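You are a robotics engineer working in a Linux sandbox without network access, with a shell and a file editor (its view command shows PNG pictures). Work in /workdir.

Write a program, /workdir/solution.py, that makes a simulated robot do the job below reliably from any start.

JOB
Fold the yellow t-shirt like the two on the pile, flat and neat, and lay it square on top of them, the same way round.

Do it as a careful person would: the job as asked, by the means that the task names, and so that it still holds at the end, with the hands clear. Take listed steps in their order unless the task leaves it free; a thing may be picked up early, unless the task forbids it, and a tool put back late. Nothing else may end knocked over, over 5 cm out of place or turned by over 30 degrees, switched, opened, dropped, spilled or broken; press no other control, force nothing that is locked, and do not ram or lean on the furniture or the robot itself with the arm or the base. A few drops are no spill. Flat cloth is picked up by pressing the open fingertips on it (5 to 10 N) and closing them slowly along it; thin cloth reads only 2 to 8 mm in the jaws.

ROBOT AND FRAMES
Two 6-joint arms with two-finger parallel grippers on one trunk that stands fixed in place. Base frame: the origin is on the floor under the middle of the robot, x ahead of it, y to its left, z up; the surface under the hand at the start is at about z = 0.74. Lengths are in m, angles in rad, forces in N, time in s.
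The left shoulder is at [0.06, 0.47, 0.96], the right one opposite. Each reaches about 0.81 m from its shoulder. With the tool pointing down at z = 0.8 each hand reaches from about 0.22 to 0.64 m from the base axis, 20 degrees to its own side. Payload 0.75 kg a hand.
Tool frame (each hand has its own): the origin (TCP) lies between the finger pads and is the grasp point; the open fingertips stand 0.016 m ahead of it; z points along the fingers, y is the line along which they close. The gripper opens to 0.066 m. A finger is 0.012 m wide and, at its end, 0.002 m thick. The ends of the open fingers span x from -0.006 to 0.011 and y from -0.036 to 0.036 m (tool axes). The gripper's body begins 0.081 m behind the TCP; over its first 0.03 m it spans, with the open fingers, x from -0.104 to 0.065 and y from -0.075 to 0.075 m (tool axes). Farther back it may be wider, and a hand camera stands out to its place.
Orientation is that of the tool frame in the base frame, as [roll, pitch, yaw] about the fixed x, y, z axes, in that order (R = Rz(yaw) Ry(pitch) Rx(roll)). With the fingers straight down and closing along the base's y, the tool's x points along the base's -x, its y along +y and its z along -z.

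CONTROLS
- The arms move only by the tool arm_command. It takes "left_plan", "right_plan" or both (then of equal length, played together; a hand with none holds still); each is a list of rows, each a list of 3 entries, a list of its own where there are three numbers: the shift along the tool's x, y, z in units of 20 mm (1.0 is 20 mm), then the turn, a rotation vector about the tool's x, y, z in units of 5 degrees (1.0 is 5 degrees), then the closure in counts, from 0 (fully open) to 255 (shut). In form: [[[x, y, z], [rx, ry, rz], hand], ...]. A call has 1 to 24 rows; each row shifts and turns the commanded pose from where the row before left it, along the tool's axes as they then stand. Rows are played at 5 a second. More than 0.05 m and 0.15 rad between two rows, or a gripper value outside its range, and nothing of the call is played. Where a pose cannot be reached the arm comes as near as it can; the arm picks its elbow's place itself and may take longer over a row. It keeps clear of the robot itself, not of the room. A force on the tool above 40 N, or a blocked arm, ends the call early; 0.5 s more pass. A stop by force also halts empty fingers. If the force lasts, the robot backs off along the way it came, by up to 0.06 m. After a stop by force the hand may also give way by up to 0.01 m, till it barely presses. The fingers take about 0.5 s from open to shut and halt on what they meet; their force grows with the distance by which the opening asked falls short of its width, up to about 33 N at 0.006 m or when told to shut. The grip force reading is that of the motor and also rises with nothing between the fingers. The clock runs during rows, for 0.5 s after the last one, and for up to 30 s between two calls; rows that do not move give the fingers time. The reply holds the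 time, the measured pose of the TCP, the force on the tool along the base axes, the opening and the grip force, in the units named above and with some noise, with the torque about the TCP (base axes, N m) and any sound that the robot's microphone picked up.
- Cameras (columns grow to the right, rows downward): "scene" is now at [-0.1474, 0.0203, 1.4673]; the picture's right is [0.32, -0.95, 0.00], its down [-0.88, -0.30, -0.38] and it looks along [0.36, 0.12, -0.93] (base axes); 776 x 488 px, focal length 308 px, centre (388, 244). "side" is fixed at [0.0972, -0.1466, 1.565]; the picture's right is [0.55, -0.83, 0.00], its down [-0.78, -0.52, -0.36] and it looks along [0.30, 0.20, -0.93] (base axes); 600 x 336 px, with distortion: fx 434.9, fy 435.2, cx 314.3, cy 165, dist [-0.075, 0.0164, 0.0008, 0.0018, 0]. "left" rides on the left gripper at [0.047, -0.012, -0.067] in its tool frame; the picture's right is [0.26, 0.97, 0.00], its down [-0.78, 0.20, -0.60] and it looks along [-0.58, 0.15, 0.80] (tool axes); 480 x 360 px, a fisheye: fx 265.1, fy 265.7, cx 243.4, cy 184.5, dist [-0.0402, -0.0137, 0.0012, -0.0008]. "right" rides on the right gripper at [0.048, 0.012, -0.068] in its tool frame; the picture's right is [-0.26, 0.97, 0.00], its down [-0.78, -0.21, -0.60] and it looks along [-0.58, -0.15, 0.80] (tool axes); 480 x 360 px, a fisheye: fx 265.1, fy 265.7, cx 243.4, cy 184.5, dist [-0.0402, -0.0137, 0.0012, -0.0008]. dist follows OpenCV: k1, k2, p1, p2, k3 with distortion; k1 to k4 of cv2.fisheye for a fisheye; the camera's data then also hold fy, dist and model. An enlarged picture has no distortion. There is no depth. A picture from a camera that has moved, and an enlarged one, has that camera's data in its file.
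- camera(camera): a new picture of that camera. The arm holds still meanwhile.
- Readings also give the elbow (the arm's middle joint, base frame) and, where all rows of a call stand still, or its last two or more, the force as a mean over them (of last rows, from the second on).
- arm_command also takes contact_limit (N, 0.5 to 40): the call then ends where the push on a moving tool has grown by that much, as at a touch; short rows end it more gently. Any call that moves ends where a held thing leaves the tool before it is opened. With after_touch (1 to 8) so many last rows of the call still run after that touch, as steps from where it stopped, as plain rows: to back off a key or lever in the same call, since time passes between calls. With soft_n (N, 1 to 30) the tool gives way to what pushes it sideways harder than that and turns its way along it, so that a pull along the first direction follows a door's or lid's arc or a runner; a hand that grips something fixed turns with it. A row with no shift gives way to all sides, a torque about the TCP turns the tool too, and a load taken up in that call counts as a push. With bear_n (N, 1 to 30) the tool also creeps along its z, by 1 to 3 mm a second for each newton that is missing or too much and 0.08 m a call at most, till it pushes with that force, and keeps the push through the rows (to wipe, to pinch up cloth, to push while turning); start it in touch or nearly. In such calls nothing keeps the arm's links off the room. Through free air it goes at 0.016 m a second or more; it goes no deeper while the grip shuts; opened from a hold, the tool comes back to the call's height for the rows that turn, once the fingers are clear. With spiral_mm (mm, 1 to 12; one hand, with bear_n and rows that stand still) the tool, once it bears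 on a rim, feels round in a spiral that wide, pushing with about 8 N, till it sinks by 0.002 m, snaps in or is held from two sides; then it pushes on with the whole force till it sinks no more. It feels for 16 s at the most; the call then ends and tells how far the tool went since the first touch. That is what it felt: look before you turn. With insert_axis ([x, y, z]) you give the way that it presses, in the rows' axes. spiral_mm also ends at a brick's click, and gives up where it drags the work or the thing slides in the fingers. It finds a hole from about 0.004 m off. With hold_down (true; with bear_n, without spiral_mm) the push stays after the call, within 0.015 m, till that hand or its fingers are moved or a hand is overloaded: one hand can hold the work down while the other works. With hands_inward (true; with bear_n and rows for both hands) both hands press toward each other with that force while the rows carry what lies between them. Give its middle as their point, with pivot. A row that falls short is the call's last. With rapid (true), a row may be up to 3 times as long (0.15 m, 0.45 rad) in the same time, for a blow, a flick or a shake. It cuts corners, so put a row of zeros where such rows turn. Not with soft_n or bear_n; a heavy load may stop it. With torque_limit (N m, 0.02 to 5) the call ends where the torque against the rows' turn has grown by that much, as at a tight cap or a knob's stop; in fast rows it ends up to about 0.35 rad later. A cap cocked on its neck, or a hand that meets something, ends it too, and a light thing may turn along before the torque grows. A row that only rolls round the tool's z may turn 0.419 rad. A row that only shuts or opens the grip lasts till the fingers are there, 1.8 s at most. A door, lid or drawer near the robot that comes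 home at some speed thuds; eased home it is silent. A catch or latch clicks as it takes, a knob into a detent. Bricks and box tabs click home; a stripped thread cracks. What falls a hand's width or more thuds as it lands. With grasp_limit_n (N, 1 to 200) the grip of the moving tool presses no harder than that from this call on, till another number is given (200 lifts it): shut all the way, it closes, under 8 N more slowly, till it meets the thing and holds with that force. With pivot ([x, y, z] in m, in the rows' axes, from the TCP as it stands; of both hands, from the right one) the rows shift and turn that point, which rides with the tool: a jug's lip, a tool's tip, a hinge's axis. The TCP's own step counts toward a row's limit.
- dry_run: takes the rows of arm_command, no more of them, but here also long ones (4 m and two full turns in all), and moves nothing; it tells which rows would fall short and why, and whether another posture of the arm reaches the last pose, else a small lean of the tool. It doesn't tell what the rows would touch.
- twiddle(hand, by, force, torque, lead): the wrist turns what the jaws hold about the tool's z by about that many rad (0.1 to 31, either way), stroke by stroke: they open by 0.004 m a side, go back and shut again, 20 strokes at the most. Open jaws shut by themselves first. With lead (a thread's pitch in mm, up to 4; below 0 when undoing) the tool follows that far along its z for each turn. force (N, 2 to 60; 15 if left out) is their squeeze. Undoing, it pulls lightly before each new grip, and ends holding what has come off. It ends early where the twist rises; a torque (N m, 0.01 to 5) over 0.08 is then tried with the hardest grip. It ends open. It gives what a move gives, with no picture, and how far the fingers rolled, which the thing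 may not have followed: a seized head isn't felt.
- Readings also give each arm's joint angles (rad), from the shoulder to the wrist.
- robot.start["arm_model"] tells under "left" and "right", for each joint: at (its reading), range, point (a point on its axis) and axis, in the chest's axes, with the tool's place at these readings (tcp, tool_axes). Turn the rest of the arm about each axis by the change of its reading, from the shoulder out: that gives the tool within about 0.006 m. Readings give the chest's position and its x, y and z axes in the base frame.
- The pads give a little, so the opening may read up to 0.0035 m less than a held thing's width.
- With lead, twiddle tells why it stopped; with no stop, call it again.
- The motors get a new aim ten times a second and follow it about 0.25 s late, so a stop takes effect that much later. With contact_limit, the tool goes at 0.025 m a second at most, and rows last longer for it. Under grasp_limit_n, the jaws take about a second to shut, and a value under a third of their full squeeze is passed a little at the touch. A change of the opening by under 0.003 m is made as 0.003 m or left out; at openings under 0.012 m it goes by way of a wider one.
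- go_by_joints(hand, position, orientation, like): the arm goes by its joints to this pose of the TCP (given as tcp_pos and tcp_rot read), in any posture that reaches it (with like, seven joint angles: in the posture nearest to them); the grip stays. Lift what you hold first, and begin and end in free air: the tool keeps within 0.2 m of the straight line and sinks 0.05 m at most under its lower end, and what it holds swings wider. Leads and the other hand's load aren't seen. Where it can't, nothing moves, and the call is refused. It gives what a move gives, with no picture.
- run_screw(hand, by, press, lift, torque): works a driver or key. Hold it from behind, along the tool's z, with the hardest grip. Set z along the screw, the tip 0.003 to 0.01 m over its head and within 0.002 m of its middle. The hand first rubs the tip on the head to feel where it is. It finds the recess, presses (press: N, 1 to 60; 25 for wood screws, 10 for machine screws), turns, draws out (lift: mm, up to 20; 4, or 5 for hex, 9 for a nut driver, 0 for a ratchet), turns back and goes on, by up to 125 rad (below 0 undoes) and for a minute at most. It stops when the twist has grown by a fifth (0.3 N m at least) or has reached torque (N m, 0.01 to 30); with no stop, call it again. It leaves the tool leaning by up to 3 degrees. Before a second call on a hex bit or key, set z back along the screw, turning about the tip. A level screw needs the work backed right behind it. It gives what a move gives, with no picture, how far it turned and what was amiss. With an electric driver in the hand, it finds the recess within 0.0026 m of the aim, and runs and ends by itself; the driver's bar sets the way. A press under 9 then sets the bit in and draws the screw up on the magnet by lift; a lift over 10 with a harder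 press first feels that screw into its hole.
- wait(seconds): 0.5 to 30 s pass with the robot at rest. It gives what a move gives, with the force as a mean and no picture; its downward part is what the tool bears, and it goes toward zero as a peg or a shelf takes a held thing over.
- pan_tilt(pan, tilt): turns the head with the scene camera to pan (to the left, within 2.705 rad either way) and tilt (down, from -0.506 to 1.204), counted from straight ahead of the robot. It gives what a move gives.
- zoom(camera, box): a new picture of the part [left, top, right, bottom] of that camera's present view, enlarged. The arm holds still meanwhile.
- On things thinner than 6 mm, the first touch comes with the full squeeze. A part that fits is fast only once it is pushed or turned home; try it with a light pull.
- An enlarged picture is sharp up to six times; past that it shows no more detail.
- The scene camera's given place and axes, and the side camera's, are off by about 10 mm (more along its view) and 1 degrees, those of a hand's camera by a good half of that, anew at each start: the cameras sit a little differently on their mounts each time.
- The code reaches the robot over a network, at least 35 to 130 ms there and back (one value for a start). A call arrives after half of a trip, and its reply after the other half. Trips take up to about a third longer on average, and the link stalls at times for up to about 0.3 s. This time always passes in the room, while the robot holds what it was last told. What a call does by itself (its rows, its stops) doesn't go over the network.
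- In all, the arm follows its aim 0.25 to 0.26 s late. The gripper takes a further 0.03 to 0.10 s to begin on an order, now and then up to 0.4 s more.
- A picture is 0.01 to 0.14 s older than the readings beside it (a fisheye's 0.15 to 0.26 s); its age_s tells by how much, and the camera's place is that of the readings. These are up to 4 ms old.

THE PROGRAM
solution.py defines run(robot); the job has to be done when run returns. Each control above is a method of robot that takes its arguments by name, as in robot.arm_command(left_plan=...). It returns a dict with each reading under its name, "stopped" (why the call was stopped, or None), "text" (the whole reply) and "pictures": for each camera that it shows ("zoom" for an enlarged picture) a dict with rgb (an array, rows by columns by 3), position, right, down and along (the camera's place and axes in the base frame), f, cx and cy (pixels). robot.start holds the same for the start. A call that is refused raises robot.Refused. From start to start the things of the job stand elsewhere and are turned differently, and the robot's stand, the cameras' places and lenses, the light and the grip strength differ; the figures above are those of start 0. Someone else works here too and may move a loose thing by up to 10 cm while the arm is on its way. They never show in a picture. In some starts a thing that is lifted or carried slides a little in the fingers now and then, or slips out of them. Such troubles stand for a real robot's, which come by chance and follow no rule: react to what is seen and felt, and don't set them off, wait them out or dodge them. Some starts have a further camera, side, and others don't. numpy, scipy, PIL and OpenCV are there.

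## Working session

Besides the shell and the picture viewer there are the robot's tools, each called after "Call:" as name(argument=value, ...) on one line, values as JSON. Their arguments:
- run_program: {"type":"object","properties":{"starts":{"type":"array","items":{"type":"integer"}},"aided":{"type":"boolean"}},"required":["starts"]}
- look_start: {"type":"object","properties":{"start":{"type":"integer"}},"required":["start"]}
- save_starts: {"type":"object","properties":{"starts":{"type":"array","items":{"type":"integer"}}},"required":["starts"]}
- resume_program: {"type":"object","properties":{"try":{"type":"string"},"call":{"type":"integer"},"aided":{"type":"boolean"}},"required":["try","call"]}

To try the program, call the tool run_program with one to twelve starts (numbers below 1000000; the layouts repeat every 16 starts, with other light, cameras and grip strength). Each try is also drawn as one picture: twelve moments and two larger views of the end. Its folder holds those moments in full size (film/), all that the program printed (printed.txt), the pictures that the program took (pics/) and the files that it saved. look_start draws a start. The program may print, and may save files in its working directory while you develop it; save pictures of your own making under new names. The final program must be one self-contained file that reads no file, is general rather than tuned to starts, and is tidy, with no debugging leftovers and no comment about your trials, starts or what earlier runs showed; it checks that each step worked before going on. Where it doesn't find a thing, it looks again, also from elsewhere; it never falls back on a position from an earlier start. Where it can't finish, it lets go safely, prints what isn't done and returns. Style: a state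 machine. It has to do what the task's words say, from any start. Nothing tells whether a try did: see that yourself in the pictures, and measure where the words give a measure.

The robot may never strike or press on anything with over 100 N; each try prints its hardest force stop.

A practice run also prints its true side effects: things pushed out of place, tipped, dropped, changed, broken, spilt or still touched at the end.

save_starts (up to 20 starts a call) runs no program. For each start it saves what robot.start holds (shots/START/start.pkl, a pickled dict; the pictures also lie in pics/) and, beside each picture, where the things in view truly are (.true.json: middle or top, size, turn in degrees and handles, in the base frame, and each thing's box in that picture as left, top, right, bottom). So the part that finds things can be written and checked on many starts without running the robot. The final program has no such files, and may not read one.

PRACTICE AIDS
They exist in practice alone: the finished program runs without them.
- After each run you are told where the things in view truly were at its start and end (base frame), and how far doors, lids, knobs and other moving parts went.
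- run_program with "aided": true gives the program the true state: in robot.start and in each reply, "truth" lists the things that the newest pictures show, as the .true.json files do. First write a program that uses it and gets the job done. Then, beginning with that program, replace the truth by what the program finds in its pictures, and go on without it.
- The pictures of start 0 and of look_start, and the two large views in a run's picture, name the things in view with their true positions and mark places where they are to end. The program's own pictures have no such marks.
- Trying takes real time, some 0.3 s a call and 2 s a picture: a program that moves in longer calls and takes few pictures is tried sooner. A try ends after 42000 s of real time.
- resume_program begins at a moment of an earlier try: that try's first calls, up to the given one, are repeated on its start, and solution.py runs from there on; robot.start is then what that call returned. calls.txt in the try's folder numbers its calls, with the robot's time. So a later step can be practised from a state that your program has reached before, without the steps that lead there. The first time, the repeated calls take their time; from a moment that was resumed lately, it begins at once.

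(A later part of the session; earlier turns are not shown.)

```bash
cd /workdir; cat dev/src/a_base.py dev/src/b_camera.py
```

```text
"""Spread a crumpled t-shirt, fold it like the shirts on the pile and lay it on top of them.

The shirt is opened by hanging it from two far ends, then hung by its shoulders and laid face
down. Both sleeves are folded in, which takes the sides along, and the collar end is folded over
the hem end. One hand then carries the packet by its fold to the pile. Each step starts from a
new picture, and each result is measured before the next step begins.
"""
import itertools
from collections import namedtuple

import cv2
import numpy as np
from scipy import ndimage
from scipy.optimize import least_squares
from scipy.spatial import cKDTree
from scipy.spatial.transform import Rotation
from scipy.stats import siegelslopes

HANDS = ("left", "right")
UP = np.array([0.0, 0.0, 1.0])
TABLE_Z = 0.74
HEAD_TILT = 0.85
PILE_HEIGHT, PACKET_HEIGHT = 0.04, 0.02

# The robot.
SHOULDER = {"left": np.array([0.06, 0.47, 0.96]), "right": np.array([0.06, -0.47, 0.96])}
UPPER_ARM, FOREARM = 0.3058, 0.300
LOWEST_UPPER_ARM = np.radians(9.7)
FINGERTIP = np.array([0.002, 0.0, 0.016])       # from the TCP, tool axes
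WRIST = np.array([-0.002, 0.0, -0.2157])        # from the fingertip, tool axes
FULL_OPENING = 0.066
DECK_X, DECK_Z = 0.175, 0.84                    # front edge and top of the robot's own deck
STEEPEST_PITCH = 0.8
# Outer points of a hand, from the fingertip in tool axes.
HAND_HULL = np.array([[x, y * side, z] for side in (-1, 1) for x, y, z in (
    (0.018, 0.030, -0.040), (-0.018, 0.030, -0.040), (0.030, 0.045, -0.070), (-0.030, 0.045, -0.070),
    (0.035, 0.075, -0.097), (-0.035, 0.075, -0.097), (0.063, 0.020, -0.076), (0.040, 0.075, -0.130),
    (-0.080, 0.025, -0.100), (-0.125, 0.025, -0.105), (-0.125, 0.025, -0.150), (-0.045, 0.040, -0.216),
    (0.045, 0.040, -0.216))])


class StepFailed(Exception):
    """A step did not work; the state machine lets go and looks again."""


# ---------------------------------------------------------------- geometry

def unit(v):
    v = np.asarray(v, float)
    return v / np.linalg.norm(v)


def heading(angle):
    return np.array([np.cos(angle), np.sin(angle)])


def angle_of(v):
    return np.arctan2(v[1], v[0])


def left_of(v):
    return np.array([-v[1], v[0]])


def wrap(angle, period=2 * np.pi):
    return (angle + period / 2) % period - period / 2


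def at(xy, height):
    """The point that lies so high over a place on the table."""
    return np.array([xy[0], xy[1], TABLE_Z + height])


def depth_in(polygon, points):
    """How far points lie inside a convex polygon (below zero: outside)."""
    edges = np.roll(polygon, -1, axis=0) - polygon
    normals = np.stack([-edges[:, 1], edges[:, 0]], 1) / np.linalg.norm(edges, axis=1)[:, None]
    if (polygon.mean(0) - polygon[0]) @ normals[0] < 0:
        normals = -normals
    return (np.asarray(points)[..., :2] @ normals.T - (polygon * normals).sum(1)).min(-1)


class Frame:
    """Axes on the table: v runs from a garment's collar toward its hem, u across it."""

    def __init__(self, origin, along):
        self.origin = np.asarray(origin, float)
        self.v = unit(along)
        self.u = left_of(self.v)

    def world(self, uv):
        return self.origin + np.asarray(uv, float) @ np.array([self.u, self.v])

    def local(self, xy):
        return (np.asarray(xy)[..., :2] - self.origin) @ np.array([self.u, self.v]).T


# ---------------------------------------------------------------- reach

def tool_rotation(yaw, pitch=0.0):
    """Fingers down, closing across the heading yaw, and pitched to point along that heading."""
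    return Rotation.from_euler("ZY", [yaw, np.pi - pitch])


def azimuth(hand, point):
    return angle_of(np.asarray(point)[:2] - SHOULDER[hand][:2])


def wrist_range(height):
    """How far from the shoulder's axis the wrist gets at a height over the shoulder."""
    straight = np.sqrt(np.maximum((UPPER_ARM + FOREARM - 0.005) ** 2 - height ** 2, 0))
    drop = np.maximum(UPPER_ARM * np.sin(LOWEST_UPPER_ARM) - height, 0)
    bent = UPPER_ARM * np.cos(LOWEST_UPPER_ARM) + np.sqrt(np.maximum(FOREARM ** 2 - drop ** 2, 0))
    return np.minimum(straight, bent)


def reach_margin(hand, tip, rot):
    wrist = tip + rot.apply(WRIST) - SHOULDER[hand]
    return wrist_range(wrist[..., 2]) - np.hypot(wrist[..., 0], wrist[..., 1])


def longest_tilt(height):
    """The tool's tilt that reaches farthest with the hand still clear of the table."""
    return np.interp(height, [0.0, 0.02, 0.06, 0.25], [STEEPEST_PITCH, 0.9, 1.1, 1.5])


def best_margin(hand, xy, height):
    """The reach to spare at places over the table when the tool tilts as far as it may."""
    tilt = longest_tilt(height)
    wrist_height = TABLE_Z + height - WRIST[2] * np.cos(tilt) - SHOULDER[hand][2]
    limit = wrist_range(wrist_height) - WRIST[2] * np.sin(tilt)
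    return limit - np.linalg.norm(np.asarray(xy) - SHOULDER[hand][:2], axis=-1)


def within_reach(hand, tip):
    """A point that lies a little beyond a hand's reach, drawn in toward its shoulder."""
    missing = np.clip(0.003 - best_margin(hand, tip[:2], tip[2] - TABLE_Z), 0.0, 0.03)
    return tip - np.r_[missing * heading(azimuth(hand, tip)), 0.0]


def leaned(hand, tip, rot):
    """The orientation nearest to rot in which the hand reaches tip."""
    if reach_margin(hand, tip, rot) >= 0:
        return rot
    tilt = longest_tilt(tip[2] - TABLE_Z)
    goal = np.r_[heading(azimuth(hand, tip)) * np.sin(tilt), -np.cos(tilt)]
    fingers = rot.apply(UP)
    turn = unit(np.cross(fingers, goal) + 1e-9) * np.arccos(np.clip(fingers @ goal, -1, 1))
    options = Rotation.from_rotvec(np.linspace(0, 1, 41)[:, None] * turn) * rot
    reached = np.flatnonzero(reach_margin(hand, tip, options) >= 0)
    if not len(reached):
        raise StepFailed(f"the {hand} hand cannot reach {np.round(tip, 3)}")
    return options[int(reached[0])]


def hand_points(tip, rot):
    return tip + rot.apply(HAND_HULL)


def depth_in_deck(points):
    return np.minimum(DECK_X + 0.008 - points[..., 0], DECK_Z + 0.008 - points[..., 2]).max(-1)


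def feasible(hand, tip, rot):
    """The orientation nearest to rot in which the hand reaches tip and leans clear of the robot's deck."""
    for lean in np.arange(0, 0.7, 0.03):
        option = leaned(hand, tip, Rotation.from_rotvec([0, lean, 0]) * rot)
        if depth_in_deck(hand_points(tip, option)) < 0:
            return option
    raise StepFailed(f"the {hand} hand would touch the robot's deck")


def hands_gap(first, second):
    """The free distance between two hands, each given as (tip, rot), along the line between them."""
    a, b = hand_points(*first), hand_points(*second)
    line = unit((b.mean(0) - a.mean(0)) * [1, 1, 0])
    return (b @ line).min() - (a @ line).max()


# ---------------------------------------------------------------- arms

Waypoint = namedtuple("Waypoint", "tip rot opening", defaults=(None, None, None))


class Arms:
    """Moves both hands through fingertip waypoints and keeps track of what they were told."""

    def __init__(self, robot):
        self.robot = robot
        self.reading = robot.start
        self.offset = {hand: np.zeros(3) for hand in HANDS}
        self.aim = {hand: self.measured(hand) for hand in HANDS}

    def shift_readings(self, offsets):
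        """Takes into account that the fingertips truly lie beside where they are read."""
        for hand, offset in offsets.items():
            self.offset[hand] = self.offset[hand] + np.r_[offset, 0.0]
            self.aim[hand] = self.aim[hand]._replace(tip=self.aim[hand].tip + np.r_[offset, 0.0])

    def measured(self, hand):
        rot = Rotation.from_euler("xyz", self.reading[f"{hand}_tcp_rot"])
        tip = np.array(self.reading[f"{hand}_tcp_pos"]) + rot.apply(FINGERTIP) + self.offset[hand]
        return Waypoint(tip, rot, self.reading[f"{hand}_opening"])

    def lag(self, hand):
        return self.measured(hand).tip - self.aim[hand].tip

    def span(self):
        return np.linalg.norm(self.measured("left").tip - self.measured("right").tip)

    def move(self, routes, speed=0.24):
        """Routes maps hands to equally many waypoints; what a waypoint leaves out is kept."""
        last = {hand: self.aim[hand] for hand in routes}
        steps = []
        for targets in zip(*routes.values()):
            goal = {hand: Waypoint(*(old if new is None else new for old, new in zip(last[hand], target)))
                    for hand, target in zip(routes, targets)}
            steps += self._between(last, goal, speed * 0.2)
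            last = goal
        last = {hand: self.aim[hand] for hand in routes}
        rows = []
        for step in steps:
            goal = {}
            for hand, (tip, rot, opening) in step.items():
                tip = within_reach(hand, tip - self.offset[hand])
                goal[hand] = Waypoint(tip + self.offset[hand], feasible(hand, tip, rot), opening)
            rows += self._between(last, goal, 0.0485)
            last = goal
        for first in range(0, len(rows), 24):
            self._play(rows[first:first + 24])

    @staticmethod
    def _between(start, goal, longest):
        turns = {hand: (start[hand].rot.inv() * goal[hand].rot).as_rotvec() for hand in goal}
        count = 1
        for hand, turn in turns.items():
            way = np.linalg.norm(goal[hand].tip - start[hand].tip)
            angle = np.linalg.norm(turn)
            count = max(count, (way + 0.016 * angle) / 0.0495, way / longest - 1e-6, angle / 0.147)
        count = int(np.ceil(count))
        return [{hand: Waypoint(start[hand].tip + (goal[hand].tip - start[hand].tip) * share,
                                start[hand].rot * Rotation.from_rotvec(turn * share), goal[hand].opening)
                 for hand, turn in turns.items()} for share in np.arange(1, count + 1) / count]

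    def _play(self, rows):
        plans = {}
        for hand in rows[0]:
            plan, old = [], self.aim[hand]
            for new in (row[hand] for row in rows):
                shift = new.tip - new.rot.apply(FINGERTIP) - old.tip + old.rot.apply(FINGERTIP)
                closure = np.clip(255 * (1 - new.opening / FULL_OPENING), 0, 255)
                plan.append([(old.rot.inv().apply(shift) / 0.02).tolist(),
                             ((old.rot.inv() * new.rot).as_rotvec() / np.radians(5)).tolist(), int(closure)])
                old = new
            plans[f"{hand}_plan"] = plan
        self.reading = self.robot.arm_command(**plans)
        self.aim.update(rows[-1])
        log_move(self, rows)  #D
        astray = any(np.linalg.norm(self.lag(hand)) > 0.05 for hand in rows[0])
        if self.reading["stopped"] or "short by" in self.reading["text"] or astray:
            log("   TEXT", [l for l in self.reading["text"].splitlines() if not l.startswith(("left_", "right_", "chest", "head"))])  #D
            for hand in rows[0]:
                self.aim[hand] = self.measured(hand)._replace(opening=self.aim[hand].opening)
            raise StepFailed(self.reading["stopped"] or "a hand fell short of its way")
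# ---------------------------------------------------------------- camera

class View:
    """A picture with its camera, whose place and axes carry the correction found for them."""

    def __init__(self, picture, correction=np.zeros(6)):
        self.picture = picture
        self.rgb = picture["rgb"]
        self.position = np.asarray(picture["position"]) + correction[:3]
        axes = np.array([picture["right"], picture["down"], picture["along"]], float)
        self.axes = Rotation.from_rotvec(correction[3:]).apply(axes)
        self.focal = picture["f"]
        self.centre = np.array([picture["cx"], picture["cy"]])

    def pixel(self, points):
        seen = (np.asarray(points) - self.position) @ self.axes.T
        return self.centre + self.focal * seen[..., :2] / seen[..., 2:]

    def pixels_per_metre(self, point):
        return self.focal / ((point - self.position) @ self.axes[2])

    def ray(self, pixels):
        return self.axes[2] + (np.asarray(pixels) - self.centre) / self.focal @ self.axes[:2]

    def place(self, pixels, height):
        """Where pixels lie on the level that is so high over the table."""
        ray = self.ray(pixels)
        return self.position[:2] + ray[..., :2] * (TABLE_Z + height - self.position[2]) / ray[..., 2:]

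    def sample(self, points):
        """The colours at a grid of points; black where the picture does not reach."""
        pixels = self.pixel(points).astype(np.float32)
        return cv2.remap(self.rgb, pixels[..., 0], pixels[..., 1], cv2.INTER_LINEAR)


class Plan:
    """A picture redrawn as seen from straight above, on one level over the table."""

    def __init__(self, view, centre, half, cell, height=0.005):
        self.view, self.centre, self.cell = view, np.asarray(centre, float), cell
        self.count = int(half / cell)
        steps = (self.count - np.arange(2 * self.count)) * cell
        self.xy = np.stack(np.meshgrid(centre[0] + steps, centre[1] + steps, indexing="ij"), -1)
        self.rgb = view.sample(np.dstack([self.xy, np.full(self.xy.shape[:2], TABLE_Z + height)]))

    def world(self, pixels):
        return self.centre + (self.count - np.asarray(pixels)[..., ::-1]) * self.cell

    def pixel(self, xy):
        return (self.count - (np.asarray(xy)[..., :2] - self.centre) / self.cell)[..., ::-1]

    def read(self, image, xy):
        column, row = np.moveaxis(self.pixel(xy), -1, 0)
        return ndimage.map_coordinates(image, [row, column], order=1, mode="nearest")

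    def fill(self, polygon):
        mask = np.zeros(self.xy.shape[:2], np.uint8)
        return cv2.fillPoly(mask, [np.round(self.pixel(polygon)).astype(np.int32)], 1) > 0


def find_fingertip(view, hand):
    """The pixel of the shut fingers' point, a dark wedge near where the hand is read; or None."""
    cell, reach, radius = 0.0005, 160, 50
    expected = view.pixel(hand.tip)
    ahead = unit(expected - view.pixel(hand.tip - 0.03 * hand.rot.apply(UP)))
    axes = np.array([ahead, left_of(ahead)]) * cell * view.pixels_per_metre(hand.tip)
    grid = np.stack(np.meshgrid(*[np.arange(-reach, reach + 1)] * 2), -1)
    pixels = (expected + grid @ axes).astype(np.float32)
    patch = cv2.remap(view.rgb, pixels[..., 0], pixels[..., 1], cv2.INTER_LINEAR, borderMode=cv2.BORDER_REPLICATE)
    bright = patch.max(2)
    dark = (bright < 0.55 * np.median(bright[:, reach:])).astype(np.uint8)
    outline = largest_contour(cv2.morphologyEx(dark, cv2.MORPH_OPEN, np.ones((3, 3), np.uint8)))
    if not len(outline):
        return None
    dark = cv2.fillPoly(np.zeros(dark.shape, np.float32), [outline], 1.0)
    x, y = np.meshgrid(*[np.arange(-radius, radius + 1)] * 2)
    distance, bearing = np.hypot(x, y), np.degrees(np.abs(np.arctan2(y, x)))
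    inside, around = (distance <= radius) & (bearing > 160), (distance <= radius) & (bearing < 135)
    weights = (inside / inside.sum() - 3 * around / around.sum()) / (0.5 + distance / radius)
    fit = cv2.filter2D(dark, -1, (weights / weights[inside].sum()).astype(np.float32))[radius:-radius, radius:-radius]
    if fit.max() < 0.75:
        return None
    best = max(grid[radius:-radius, radius:-radius][fit >= 0.75], key=lambda place: place[0])
    point = grid[(np.linalg.norm(grid - best, axis=-1) < radius) & (dark > 0)]
    return expected + (point[point[:, 0] >= point[:, 0].max() - 3].mean(0) - [1, 0]) @ axes


def solve_camera(sightings):
    """The camera's correction and each hand's own offset, from four or more sightings that agree; or None.

    A sighting is (hand, tip, picture, pixel).
    """
    def misfit(x, used):
        errors = []
        for hand, tip, picture, pixel in used:
            view = View(picture, x[:6])
            offset = x[6:8] if hand == "left" else x[8:]
            errors += list((view.pixel(tip + np.r_[offset, 0]) - pixel) / view.pixels_per_metre(tip) / 0.002)
        return np.r_[errors, x[:3] / 0.012, x[3:6] / 0.02, x[6:] / 0.004]

    for count in range(len(sightings), 3, -1):
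        fit = min((least_squares(misfit, np.zeros(10), x_scale=0.01, args=(used,))
                   for used in itertools.combinations(sightings, count)), key=lambda fit: fit.cost)
        log("   camera", count, fit.x, f"cost {fit.cost:.1f} worst {np.abs(fit.fun[:-10]).max() * 2:.1f} mm")  #D
        if np.abs(fit.fun[:-10]).max() < 2.5 and fit.cost < 20:
            return fit.x[:6], {"left": fit.x[6:8], "right": fit.x[8:]}
    return None
```

```bash
cd /workdir; cat dev/src/c_scene.py dev/src/d_shirt.py
```

```text
# ---------------------------------------------------------------- what lies on the table

def colour_logs(rgb, blur=0.8):
    return np.log(cv2.GaussianBlur(rgb.astype(np.float32), (0, 0), blur) + 8).transpose(2, 0, 1)


def disc(radius):
    return cv2.getStructuringElement(cv2.MORPH_ELLIPSE, (2 * int(radius) + 1,) * 2)


def largest_contour(mask):
    contours = cv2.findContours(mask.astype(np.uint8), cv2.RETR_EXTERNAL, cv2.CHAIN_APPROX_NONE)[0]
    return max(contours, key=cv2.contourArea)[:, 0] if contours else np.zeros((0, 2), np.int32)


def area_of(outline):
    return cv2.contourArea(outline.astype(np.float32)) if len(outline) > 2 else 0.0


def find_table(plan):
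    """The table top as a convex polygon: the largest bright region without an edge in it."""
    _, green, blue = colour_logs(plan.rgb)
    shade = green + blue
    smooth = np.hypot(cv2.Sobel(shade, -1, 1, 0), cv2.Sobel(shade, -1, 0, 1)) < 0.7
    smooth &= (blue_mask(plan) == 0) & (green > np.percentile(green, 85) - 0.7)
    smooth = cv2.morphologyEx(smooth.astype(np.uint8), cv2.MORPH_OPEN, disc(3))
    labels, count = ndimage.label(smooth & (plan.xy[..., 0] > DECK_X))
    if not count:
        return None
    light = ndimage.sum(np.exp(2 * green), labels, np.arange(1, count + 1))
    top = (labels == light.argmax() + 1) & (green > np.median(green[labels == light.argmax() + 1]) - 0.45)
    top = cv2.dilate(cv2.morphologyEx(top.astype(np.uint8), cv2.MORPH_OPEN, disc(3)), disc(2))
    hull = cv2.approxPolyDP(cv2.convexHull(largest_contour(top)), 1.0, True)[:, 0]
    table = plan.world(hull)
    return table if area_of(table) > 0.2 else None


def yellow_mask(plan):
    """What is yellower than the table around it, which itself turns yellowish in strong light."""
    red, green, blue = colour_logs(plan.rgb)
    yellow = 2 * green - red - blue
    small = cv2.resize(yellow, None, fx=plan.cell / 0.008, fy=plan.cell / 0.008, interpolation=cv2.INTER_AREA)
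    bare = (small < 0.33) & (small > -0.02)
    for _ in range(3):
        weight = cv2.GaussianBlur(bare.astype(np.float32), (0, 0), 5)
        level = cv2.GaussianBlur(small * bare, (0, 0), 5) / (weight + 1e-3)
        bare &= small < level + 0.1
    excess = yellow - cv2.resize(level, yellow.shape[::-1])
    margin = np.where(plan.rgb[..., 1] > 248, 0.17, 0.27)
    return cv2.morphologyEx((excess > margin).astype(np.uint8), cv2.MORPH_OPEN, disc(1))


def blue_mask(plan):
    red, _, blue = colour_logs(plan.rgb)
    return cv2.morphologyEx((blue - red > 0.12).astype(np.uint8), cv2.MORPH_OPEN, disc(1))


def resampled(outline, step=0.003):
    """A closed outline with evenly spaced points, running counter-clockwise."""
    if cv2.contourArea(outline.astype(np.float32), oriented=True) < 0:
        outline = outline[::-1]
    closed = ndimage.gaussian_filter1d(outline, 1.0, axis=0, mode="wrap")
    closed = np.vstack([closed, closed[:1]])
    run = np.r_[0, np.cumsum(np.linalg.norm(np.diff(closed, axis=0), axis=1))]
    marks = np.arange(0, run[-1], step)
    return np.stack([np.interp(marks, run, column) for column in closed.T], 1)


def outward_normals(outline, span=3):
    tangent = np.roll(outline, -span, axis=0) - np.roll(outline, span, axis=0)
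    return np.stack([tangent[:, 1], -tangent[:, 0]], 1) / (np.linalg.norm(tangent, axis=1)[:, None] + 1e-9)


def true_outline(plan, outline, thickness):
    """A thick thing's outline without what its rounded edge hides behind it in a slanted view."""
    normals = outward_normals(outline, 5)
    slant = ((outline - plan.view.position[:2]) * normals).sum(1) / (plan.view.position[2] - TABLE_Z)
    return outline - normals * (thickness / 2 * (np.hypot(1, slant) - 1))[:, None]


class Box:
    """The rectangle that a folded garment fills; its frame lies in the middle."""

    def __init__(self, outline, along):
        turns = angle_of(along) + np.radians(np.arange(-45, 45, 0.5))
        normals = outward_normals(outline, 6)
        bearings = np.arctan2(normals[:, 1], normals[:, 0])
        votes = np.exp(-(wrap(bearings - turns[:, None], np.pi / 2) / 0.15) ** 2).sum(1)
        frame = Frame(outline.mean(0), heading(turns[votes.argmax()]))
        low, high = np.percentile(frame.local(outline), [6, 94], axis=0)
        self.frame = Frame(frame.world((low + high) / 2), frame.v)
        self.size = high - low
        self.outline = outline

    def corners(self, margin=0.0):
        return self.frame.world(np.array([[-1, -1], [1, -1], [1, 1], [-1, 1]]) * (self.size / 2 + margin))


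def find_pile(view, centre, half, cell):
    """The top shirt of the pile; its collar is at the end with cut corners and a seam on top."""
    plan = Plan(view, centre, half, cell, PILE_HEIGHT - PACKET_HEIGHT / 2)
    outline = plan.world(largest_contour(blue_mask(plan)))
    if not 0.022 < area_of(outline) < 0.055:
        return None
    outline = true_outline(plan, resampled(outline), PACKET_HEIGHT)
    box = Box(outline, [1, 0])
    green = colour_logs(plan.rgb, 0.0015 / cell)[1]
    seams = np.abs(cv2.Laplacian(green, -1))
    inner = plan.fill(box.corners(-0.02))
    gaps = cKDTree(outline).query(box.corners())[0]
    gaps = gaps + np.roll(gaps, -1)
    ends = (box.corners() + np.roll(box.corners(), -1, axis=0)) / 2
    lines = np.array([seams[inner & (np.linalg.norm(plan.xy - end, axis=-1) < 0.055)].mean() for end in ends])
    log("   pile ends", 1000 * gaps, lines / lines.mean())  #D
    return Box(outline, box.frame.origin - ends[(gaps * lines).argmax()])
# ---------------------------------------------------------------- the shirt

# Its pattern, in a Frame whose origin lies between the collar's tips.
HALF_WIDTH, LENGTH, ARMPIT = 0.145, 0.385, 0.16
COLLAR_TIP = 0.047
SHOULDER_END = np.array([0.115, 0.04])
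SLEEVE_END = np.array([0.2, 0.13])
UPPER_HALF = np.array([[0.0, 0.004], [COLLAR_TIP, -0.002], [0.06, 0.011], [0.14, 0.048], [0.22, 0.097], [0.182, 0.166]])
SLEEVE_AXIS = 0.5
CREASE = 0.08
HEM_GRIP = 0.127
SIDES = (1, -1)

Match = namedtuple("Match", "frame score")


def pattern_of(halves):
    """Points along the outline with their outward normals, from each side's lines of corners.

    The lines are given as for the side with positive u, and run from the collar toward the hem.
    """
    points, normals = [], []
    for side, lines in halves.items():
        for line in lines:
            for start, end in zip(line, line[1:]):
                way = np.subtract(end, start)
                count = max(round(np.linalg.norm(way) / 0.008), 1)
                points += [(start + way * (i + 0.5) / count) * [side, 1] for i in range(count)]
                normals += [-left_of(unit(way)) * [side, 1]] * count
    return np.array(points), np.array(normals)


HEM_PATTERN = pattern_of({side: [[(HALF_WIDTH, LENGTH - 0.12), (HALF_WIDTH, LENGTH), (0.0, LENGTH)]] for side in SIDES})
UPPER_PATTERN = pattern_of({side: [UPPER_HALF] for side in SIDES})


def find_print(plan, outline):
    """The blue of the print on the shirt's chest: blue patches that lie within the yellow outline's hull."""
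    hull = plan.fill(cv2.convexHull(outline.astype(np.float32))[:, 0])
    inner = cv2.erode(hull.astype(np.uint8), disc(0.006 / plan.cell))
    labels, count = ndimage.label(blue_mask(plan))
    shares = ndimage.mean(inner, labels, np.arange(1, count + 1)) if count else []
    return np.isin(labels, np.flatnonzero(np.asarray(shares) > 0.5) + 1).astype(np.uint8)


def far_fold(plan, frame, side, stations):
    """The u of a strip's edge on one side at stations along it, from those parts of it that no arm hides."""
    u, v = np.meshgrid(np.arange(0.0, 0.2, 0.001), np.arange(0.06, LENGTH - 0.01, 0.01))
    places = frame.world(np.dstack([side * u, v]))
    yellow = plan.read(yellow_mask(plan).astype(float), places) > 0.5
    green = plan.read(plan.rgb[..., 1].astype(float), places)
    edge = (yellow * u).max(1)
    beyond = (u > edge[:, None] + 0.004) & (u < edge[:, None] + 0.02)
    seen = (edge > 0) & (np.where(beyond, green, 255).min(1) > 0.45 * np.median(green[:, -20:]))
    if seen.sum() < 8:
        raise StepFailed("the strip's fold is not in view")
    slope, offset = siegelslopes(edge[seen], v[seen, 0])
    return side * (offset + slope * stations)


class Shirt:
    """The yellow shirt as one picture shows it."""

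    def __init__(self, plan):
        self.plan = plan
        yellow = yellow_mask(plan)
        outline = plan.world(largest_contour(yellow))
        if area_of(outline) < 0.005:
            raise StepFailed("the yellow shirt is not in view")
        motif = find_print(plan, outline)
        self.shows_print = motif.sum() * plan.cell ** 2 > 1e-4
        self.print_centre = plan.xy[motif > 0].mean(0) if self.shows_print else np.zeros(2)
        near = cv2.dilate(motif, disc(0.02 / plan.cell))
        outline = plan.world(largest_contour(
            yellow | near & cv2.morphologyEx(yellow | motif, cv2.MORPH_CLOSE, disc(0.02 / plan.cell))))
        self.area = area_of(outline)
        self.mask = plan.fill(outline)
        self.outline = resampled(outline)
        self.centre = plan.xy[self.mask].mean(0)
        self.distance = plan.cell * (ndimage.distance_transform_edt(~self.mask)
                                     - ndimage.distance_transform_edt(self.mask))

    def _fit(self, pattern, poses, slack):
        """For each pose of a pattern, the share of its points that lie on an edge facing their way."""
        v = np.stack([np.cos(poses[:, 2]), np.sin(poses[:, 2])], -1)[:, None]
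        u = v[..., ::-1] * [-1, 1]
        points = poses[:, None, :2] + pattern[0][:, :1] * u + pattern[0][:, 1:] * v
        normals = pattern[1][:, :1] * u + pattern[1][:, 1:] * v
        outer, inner = (self.plan.read(self.distance, points + normals * step) for step in (0.003, -0.003))
        misfit = np.hypot((outer + inner) / 2, 2 * np.minimum(outer - inner - 0.003, 0))
        return np.exp(-(misfit / slack) ** 2).mean(1)

    def match(self, pattern):
        """The frame in which a pattern fits the outline best."""
        middle = pattern[0].mean(0)
        pattern = (pattern[0] - middle, pattern[1])
        normals = outward_normals(self.outline, 8)[::2]
        poses = []
        for point, normal in zip(pattern[0][::3], pattern[1][::3]):
            angles = np.arctan2(normals[:, 1], normals[:, 0]) - angle_of(normal[::-1])
            v = heading(angles).T
            poses.append(np.column_stack([self.outline[::2] - point[0] * v[:, ::-1] * [-1, 1] - point[1] * v, angles]))
        poses = np.vstack(poses)
        steps = np.stack(np.meshgrid(*[np.arange(-2, 3)] * 3), -1).reshape(-1, 3)
        matches = []
        for pose in poses[np.argsort(-self._fit(pattern, poses, 0.012))[:12]]:
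            for size in (0.004, 0.002, 0.0007):
                tried = pose + steps * [size, size, 8 * size]
                shares = self._fit(pattern, tried, 0.008)
                pose = tried[shares.argmax()]
            frame = Frame(pose[:2], heading(pose[2]))
            matches.append(Match(Frame(frame.world(-middle), frame.v), shares.max()))
        return max(matches, key=lambda match: match.score)

    def collar(self, axis):
        """The frame between the collar's two tips, near the top of another frame's axis, and how far they stand out."""
        points = axis.local(self.outline)
        bulge = ((self.outline - (np.roll(self.outline, 6, 0) + np.roll(self.outline, -6, 0)) / 2)
                 * outward_normals(self.outline, 6)).sum(1)
        near = np.flatnonzero((points[:, 1] < points[np.abs(points[:, 0]) < 0.07, 1].min() + 0.03) & (np.abs(points[:, 0]) < 0.1))
        first, second = (a.ravel() for a in np.meshgrid(near, near))
        apart, middle = points[second] - points[first], (points[first] + points[second]) / 2
        fits = (np.abs(apart[:, 0] - 2 * COLLAR_TIP) < 0.017) & (np.abs(apart[:, 1]) < 0.022) & (np.abs(middle[:, 0]) < 0.04)
        scores = fits * np.sqrt(np.maximum(bulge[first], 0) * np.maximum(bulge[second], 0))
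        return Match(Frame(axis.world(middle[scores.argmax()]), axis.v), scores.max())

    def side_edge(self, frame, side, low, high):
        """How far out the outline lies on one side, at stations along the shirt."""
        u, v = frame.local(self.outline).T
        return np.array([np.max(side * u[np.abs(v - station) < 0.005], initial=-1.0)
                         for station in np.arange(low, high + 1e-6, 0.01)])

    def end_edge(self, frame, end, u):
        """Where the outline crosses the line u, at the collar's end (-1) or the hem's (1)."""
        across, v = frame.local(self.outline).T
        return end * np.max(end * v[np.abs(across - u) < 0.003], initial=-1.0)

    def far_ends(self):
        """The two points of a heap that lie farthest apart, each with the way in which it sticks out.

        On the side away from the camera the outline is that of raised cloth, which truly lies nearer.
        """
        camera = self.plan.view.position
        slant = (self.outline - camera[:2]) / (camera[2] - TABLE_Z)
        facing = (outward_normals(self.outline, 8) * slant).sum(1) / np.linalg.norm(slant, axis=1)
        points = self.outline - slant * (0.028 * np.maximum(facing, 0) ** 1.5)[:, None]
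        gaps = np.linalg.norm(points[:, None] - points, axis=-1)
        return [(points[i], self.way_out(self.outline[i])) for i in np.unravel_index(gaps.argmax(), gaps.shape)]

    def way_out(self, end):
        """The way in which the cloth sticks out at a point of its outline."""
        cloth = self.plan.xy[self.mask]
        return unit(end - cloth[np.linalg.norm(cloth - end, axis=1) < 0.04].mean(0))

    def sleeve_end(self, frame, side):
        """The middle of what lies farthest out along one sleeve."""
        points = frame.local(self.outline)
        extent = points @ [side * np.cos(SLEEVE_AXIS), np.sin(SLEEVE_AXIS)] - (points[:, 1] > ARMPIT + 0.05)
        extent -= 3 * np.maximum(HALF_WIDTH + 0.01 - side * points[:, 0], 0)
        near = np.linalg.norm(points - points[extent.argmax()], axis=1) < 0.07
        return frame.world(points[near & (extent > extent.max() - 0.008)].mean(0))

    def has_moved(self, plan):
        """Whether a newer picture, with the hands in it, shows yellow cloth where there was none."""
        lit = plan.rgb[..., 1] > 0.45 * np.median(self.plan.rgb[self.mask, 1])
        seen = plan.xy[(yellow_mask(plan) > 0) & lit]
        return (self.plan.read(self.distance, seen) > 0.008).sum() * plan.cell ** 2 > 0.0006
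```

```bash
cd /workdir; cat dev/src/e_plan.py dev/src/z_debug.py
```

```text
# ---------------------------------------------------------------- planning

# The fingers come down width apart along across, with their middle lead beyond the point meet on
# which they shut. The hand may turn by slack from that; roll lowers the finger on the across side.
Grip = namedtuple("Grip", "meet across width lead slack roll")
Posture = namedtuple("Posture", "cost place rot")


def edge_grip(edge, out, depth=0.022, slack=0.9, roll=0.1):
    """One finger stays on the cloth while the other sweeps the edge up against it."""
    width = depth + 0.018
    return Grip(edge - out * depth, out, width, width / 2 * np.cos(roll), slack, roll)


def end_grip(end, out):
    """The fingers come down on both sides of something that sticks out."""
    return Grip(end - out * 0.016, left_of(out), 0.046, 0.006, 0.9, 0.0)


def ridge_grip(middle, across, width, slack):
    """Both fingers come down on the cloth and gather it into a ridge."""
    return Grip(middle, across, width, 0.006, slack, 0.0)


def postures_for(hand, grip, pile, level):
    """The postures in which a hand can make a grip, best first."""
    turn, flip, pitch = (a.ravel() for a in np.meshgrid(
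        np.linspace(-grip.slack, grip.slack, 9), [-1, 1], np.arange(0.1, STEEPEST_PITCH + 0.01, 0.1)))
    across = angle_of(grip.across) + turn
    yaw = across + flip * np.pi / 2
    rot = Rotation.from_euler("ZYX", np.column_stack([yaw, np.pi - pitch, -flip * grip.roll]))
    place = grip.meet + grip.lead * heading(across).T
    tip = np.column_stack([place, np.full(len(place), TABLE_Z + level + grip.width / 2 * np.sin(grip.roll))])
    margin = np.minimum(reach_margin(hand, tip, rot), reach_margin(hand, at(grip.meet, level), rot))
    fingers = [[0, side * grip.width / 2, z] for side in SIDES for z in (0, -0.02)]
    hull = tip[:, None] + np.vstack([HAND_HULL, fingers]) @ rot.as_matrix().transpose(0, 2, 1)
    in_pile = np.minimum(depth_in(pile.corners(0.012), hull), TABLE_Z + PILE_HEIGHT + 0.008 - hull[..., 2])
    away = np.abs(wrap(yaw - azimuth(hand, grip.meet)))
    cost = (turn / grip.slack) ** 2 + 2 * (pitch - 0.3) ** 2 + 0.3 * away + 40 * np.maximum(0.02 - margin, 0)
    if level < PILE_HEIGHT:
        cost += 150 * np.maximum(in_pile.max(1), 0)
    clear = (depth_in_deck(hull) < 0) & (hull[:, :len(HAND_HULL), 2].min(1) > TABLE_Z + level + 0.008)
    usable = np.flatnonzero((margin > 0.002) & clear & (away < 1.6))
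    return [Posture(cost[i], place[i], rot[int(i)]) for i in usable[np.argsort(cost[usable])]]


def cost_of(postures):
    return sum(posture.cost for posture in postures)


def choose_postures(grips, pile, level=0.0):
    """The best postures for grips by one hand or by both; none where they cannot be made."""
    options = [postures_for(hand, grip, pile, level) for hand, grip in grips.items()]
    for choice in sorted(itertools.product(*options), key=cost_of):
        if len(choice) == 1 or hands_gap(*[(at(p.place, level), p.rot) for p in choice]) > 0.012:
            return dict(zip(grips, choice))
    return {}


def sides_for(along):
    """For each hand, the side of a frame with this direction that lies toward it."""
    return dict(zip(HANDS, SIDES if along[0] > 0 else SIDES[::-1]))


class Spots:
    """Ways in which a frame could lie on the table, to be rated together."""

    def __init__(self, table, pile, origins, turns):
        self.table, self.pile, self.origin = table, pile, np.atleast_2d(origins)
        self.v = heading(np.atleast_1d(turns)).T
        self.sides = sides_for(self.v.mean(0))
        self.pile_shift = np.zeros(2)
        self.cost = 0.03 * np.abs(wrap(np.atleast_1d(turns), np.pi))

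    @classmethod
    def everywhere(cls, table, pile, direction):
        turns = direction + np.radians(np.arange(-50, 51, 5))
        x, y, turn = (a.ravel() for a in np.meshgrid(np.arange(0.2, 0.75, 0.01), np.arange(-0.3, 0.4, 0.01), turns))
        return cls(table, pile, np.column_stack([x, y]), turn)

    def world(self, u, v):
        return self.origin + u * self.v[:, ::-1] * [-1, 1] + v * self.v

    def want(self, margin, enough, weight=1.0):
        """A margin costs a little under enough, and much under zero."""
        self.cost += weight * (np.maximum(enough - margin, 0) + 10 * np.maximum(-margin, 0))

    def on_table(self, u, v, inside=0.0, weight=1.0):
        self.want(depth_in(self.table, self.world(u, v)) - inside, 0.02, weight)

    def off_pile(self, points):
        corners = self.pile.corners(0.015)
        corners = cv2.convexHull(np.float32(np.vstack([corners, corners + self.pile_shift])))[:, 0]
        self.want(-np.max([depth_in(corners, self.world(u, v)) for u, v in points], 0), 0.02, 2.0)

    def before_deck(self, u, v, room):
        self.want(self.world(u, v)[:, 0] - DECK_X - room, 0.02)

    def in_reach(self, hands, points, weight=1.0):
        """One of the hands is to reach all the points, each given as (u, v, height)."""
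        margins = [[best_margin(hand, self.world(u, v), height) for u, v, height in points] for hand in hands]
        self.want(np.min(margins, 1).max(0) - 0.005, 0.04, weight)

    def pinch_margin(self, hand, u, v, turns, slack):
        """The reach to spare for a pinch in which the fingers point within slack of one of these turns from v."""
        way = self.world(u, v) - SHOULDER[hand][:2]
        margins = []
        for turn, pitch in itertools.product(turns, (0.5, STEEPEST_PITCH)):
            yaw = angle_of(self.v.T) + turn
            yaw += np.clip(wrap(angle_of(way.T) - yaw), -slack, slack)
            wrist = way + WRIST[2] * np.sin(pitch) * heading(yaw).T
            height = TABLE_Z - WRIST[2] * np.cos(pitch) - SHOULDER[hand][2]
            margins.append(wrist_range(height) - np.linalg.norm(wrist, axis=1))
        return np.max(margins, 0) - 0.005

    def best(self):
        index = self.cost.argmin()
        return Frame(self.origin[index], self.v[index])


def laying_margin(frame):
    """The reach that the hands have to spare when they lay the shirt on a pile with this frame."""
    return min(best_margin(hand, frame.world([side * 0.06, v]), PILE_HEIGHT + height) - 0.004
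               for hand, side in sides_for(frame.v).items() for v, height in STACK)


def fetching_shift(table, pile):
    """The shortest slide along the pile's cross axis that brings it well within the reach of both hands."""
    if laying_margin(pile.frame) > 0:
        return np.zeros(2)
    for way in sorted(np.arange(-0.3, 0.3, 0.005), key=abs):
        shift = way * pile.frame.u
        if laying_margin(Frame(pile.frame.origin + shift, pile.frame.v)) > 0.015 and depth_in(table, pile.corners() + shift).min() > -0.02:
            return shift
    raise StepFailed("the pile cannot be brought within the reach of both hands")


def strip_spot(table, pile, side, collar_hand, hem_hand):
    """Where the shirt is to lie with its sides tucked under, its collar away from the robot."""
    spots = Spots.everywhere(table, pile, np.pi)
    spots.pile_shift = fetching_shift(table, pile)
    for edge in SIDES:
        spots.on_table(edge * (CREASE + 0.02), 0.0, 0.005)
        spots.on_table(edge * CREASE, LENGTH, -0.01)
        spots.off_pile([(edge * (CREASE + 0.04), v) for v in np.linspace(0.0, LENGTH, 8)])
        spots.before_deck(edge * CREASE, LENGTH, 0.065)
    for hand, end in ((collar_hand, -1), (hem_hand, 1)):
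        v = CREASE_MIDDLE + end * (CREASE_SPAN / 2 + 0.015)
        spots.in_reach([hand], [(side * u, v, height) for u, height in TUCK])
    for hand, edge in spots.sides.items():
        spots.want(spots.pinch_margin(hand, edge * 0.06, HALF_LENGTH, [-edge * np.pi / 2], FOLD_SLACK), 0.03)
        spots.off_pile([(edge * (CREASE + 0.06), HALF_LENGTH)])
    return spots.best(), spots.cost.min()


def hem_spot(table, pile, direction):
    """Where the shirt is to lie when it is laid down from its hem."""
    spots = Spots.everywhere(table, pile, direction)
    for hand, side in spots.sides.items():
        spots.on_table(side * SHOULDER_END[0], SHOULDER_END[1], 0.01)
        spots.on_table(side * HALF_WIDTH, LENGTH, 0.015)
        spots.off_pile([(side * SLEEVE_END[0], SLEEVE_END[1])]
                       + [(side * u, v) for u in (0.05, HALF_WIDTH) for v in np.linspace(0.05, LENGTH, 7)])
        spots.before_deck(side * CREASE, 0.0, 0.06)
        spots.before_deck(side * HALF_WIDTH, LENGTH, 0.07)
        spots.in_reach([hand], [(side * HEM_GRIP, 0.0, 0.39), (side * HEM_GRIP, LENGTH - 0.025, 0.015)])
    return spots.best()


def opening_spot(table, pile, span):
    """Where two hands, span apart, are to end when they lay the shirt away from the robot."""
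    spots = Spots.everywhere(table, pile, 0.0)
    spots.cost += 0.3 * np.abs(spots.origin[:, 0] - 0.53)
    spots.cost += 0.1 * np.abs(spots.origin[:, 1] + 0.1 * np.sign(pile.frame.origin[1]))
    for hand, side in spots.sides.items():
        spots.on_table(side * span / 2, 0.0, 0.01)
        spots.on_table(side * HALF_WIDTH, -0.24, 0.0, 0.3)
        spots.off_pile([(side * (span / 2 + 0.04), 0.0)]
                       + [(side * u, v) for u in (0.05, HALF_WIDTH) for v in np.linspace(-0.26, 0.03, 6)])
        spots.before_deck(side * HALF_WIDTH, -0.29, 0.02)
        spots.in_reach([hand], [(side * span / 2, 0.0, 0.02), (side * span / 2, -0.31, 0.3)])
    creases = [np.min([spots.pinch_margin(hand, side * CREASE, v, [0.0], CREASE_SLACK) for hand, v in zip(hands, (0.055, -0.17))], 0)
               for side, hands in itertools.product(SIDES, (HANDS, HANDS[::-1]))]
    spots.want(np.max(creases, 0) - 0.01, 0.03)
    return spots.best()
import time as _time, os as _os, pickle as _pickle
np.set_printoptions(precision=3, suppress=True, linewidth=200)
_t0 = _time.time(); _logf = open('log.txt', 'a'); _shots = []
def log(*a): print(*a, file=_logf, flush=True)
def log_move(arms, rows):
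    r = arms.reading
    log(f"  . t={r['time_s']} real={_time.time()-_t0:.0f} n={len(rows)}", *[f"{h[0]}:{arms.measured(h).tip} lag{np.round(arms.lag(h)*1000).astype(int)} F{np.round(r[h+'_ft_force']).astype(int)} o={r[h+'_opening']*1000:.1f}" for h in rows[0]])
def log_truth(reply, tag=''):
    t = [x for x in reply.get('truth') or [] if 'own_corners' in x]
    if 'PILES' in globals(): log('   piles', [(x['name'][:8], x['centre'], x.get('yaw')) for x in reply.get('truth') or [] if 'own_corners' not in x])
    if t: log('   truth', tag, t[0]['own_corners'], t[0]['neck'], 'open', t[0]['lies_open'], 'top', t[0]['top_z'], 'corners', [c[:2] for c in t[0]['corners']])
    b = [x for x in reply.get('truth') or [] if 'blue' in x['name']]
    if t and b and np.linalg.norm(np.subtract(t[0]['centre'], b[0]['centre'])) < 0.09:
        f = Frame(b[0]['centre'][:2], -heading(np.radians(b[0]['yaw'] + 90)))
        log('   TRUE on pile: corners', (1000 * f.local(t[0]['corners'])).round().tolist(), 'centre', (1000 * f.local(t[0]['centre'])).round(), 'neck', (1000 * f.local(t[0]['neck'])).round(), 'own', (1000 * f.local(t[0]['own_corners'])).round().tolist(), 'top', t[0]['top_z'], 'pile', b[0]['centre'], b[0]['yaw'])
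def keep(rgb, tag='', S=390):
    im = np.ascontiguousarray(rgb[:, :, ::-1]); cv2.imwrite(f'v{len(_shots):02d}_{tag.split(" ")[0]}.jpg', im); k = min(S/im.shape[1], S/im.shape[0])
    im = cv2.resize(im, None, fx=k, fy=k, interpolation=cv2.INTER_AREA)[:S, :S]
    o = np.zeros((S, S, 3), np.uint8); o[:im.shape[0], :im.shape[1]] = im
    cv2.putText(o, f"{len(_shots)} {tag}", (3, 14), 0, .48, (255, 0, 0), 2); _shots.append(o)
    t = _shots + [o*0]*(-len(_shots) % 4)
    cv2.imwrite('mont0.jpg', np.vstack([np.hstack(t[i:i+4]) for i in range(0, len(t), 4)]))
def dump(name, obj): _pickle.dump(obj, open(name + '.pkl', 'wb'))
def start_no():
    import re; return int(re.search(r'start(\d+)', _os.getcwd()).group(1))
class Counted:
    def __init__(s, r, n=0): s.r = r; s.start = r.start; s.n = n; s.last = r.start; s.Refused = getattr(r, 'Refused', Exception)
    def __getattr__(s, k):
        def f(**kw):
            out = getattr(s.r, k)(**kw); s.n += 1; s.last = out; return out
        return f
def show(m, tag=None):
    P = m.shirt.plan; im = P.rgb.copy()
    if m.pile: cv2.polylines(im, [np.round(P.pixel(m.pile.corners())).astype(np.int32)], True, (255, 0, 0), 1)
    keep(im, tag or m.state_name); log_truth(m.robot.last, 'look')
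def checkpoint(m, state):
    m.state_name = state.__name__; n = getattr(m.robot, 'n', 0)
    log(f"STATE {state.__name__} call={n} t={m.arms.reading['time_s']} real={_time.time()-_t0:.0f}")
    def plain(x):
        if isinstance(x, Waypoint): return ('Waypoint', tuple(x))
        if isinstance(x, (Frame, Box, Shirt, Plan, View, Arms)): return (type(x).__name__, {k: plain(v) for k, v in vars(x).items() if k not in ('robot', 'xy')})
        if isinstance(x, dict): return {k: plain(v) for k, v in x.items()}
        return x
    dump(f'ck{n:03d}', {k: plain(v) for k, v in vars(m).items() if k != 'robot'})
def restore(m, path):
    def rich(x):
        if isinstance(x, tuple) and len(x) == 2 and isinstance(x[0], str):
            if x[0] == 'Waypoint': return Waypoint(*x[1])
            o = object.__new__(globals()[x[0]]); vars(o).update(rich(x[1]))
            if x[0] == 'Plan':
                st = (o.count - np.arange(2*o.count))*o.cell; o.xy = np.stack(np.meshgrid(o.centre[0]+st, o.centre[1]+st, indexing='ij'), -1)
            return o
        if isinstance(x, dict): return {k: rich(v) for k, v in x.items()}
        return x
    vars(m).update(rich(_pickle.load(open(path, 'rb')))); m.arms.robot = m.robot
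    return getattr(m, m.state_name, None)

class Still:
    """answers moves with the present reading, to rebuild the commanded pose after a resume"""
    def __init__(s, r): s.r = r
    def arm_command(s, **k): return s.r
def resumed(robot, run, n, ck=None):
    c = Counted(robot, n); m = Folder(c) if 'left_tcp_pos' in robot.start else None
    if m is None: c.start = c.wait(seconds=.5); m = Folder(c)
    reading = c.start; state = restore(m, f'/workdir/runs/{run}/ck{(n if ck is None else ck):03d}.pkl'); m.arms.reading = reading
    return m, state
def go(m, state, stop=()):
    try:
        while state:
            checkpoint(m, state)
            if state.__name__ in stop: break
            state = state()
    except Exception:
        import traceback; log(traceback.format_exc())

def log_packet(m):
    f = m.pile.frame; S = m.shirt
    log("   packet edges L", (1000 * S.side_edge(f, -1, -0.07, 0.07)[::2]).round(), "R", (1000 * S.side_edge(f, 1, -0.07, 0.07)[::2]).round(), "ends", [[round(1000 * S.end_edge(f, e, u)) for u in (-.06, 0, .06)] for e in (-1, 1)], "print", (1000 * f.local(S.print_centre)).round())
```

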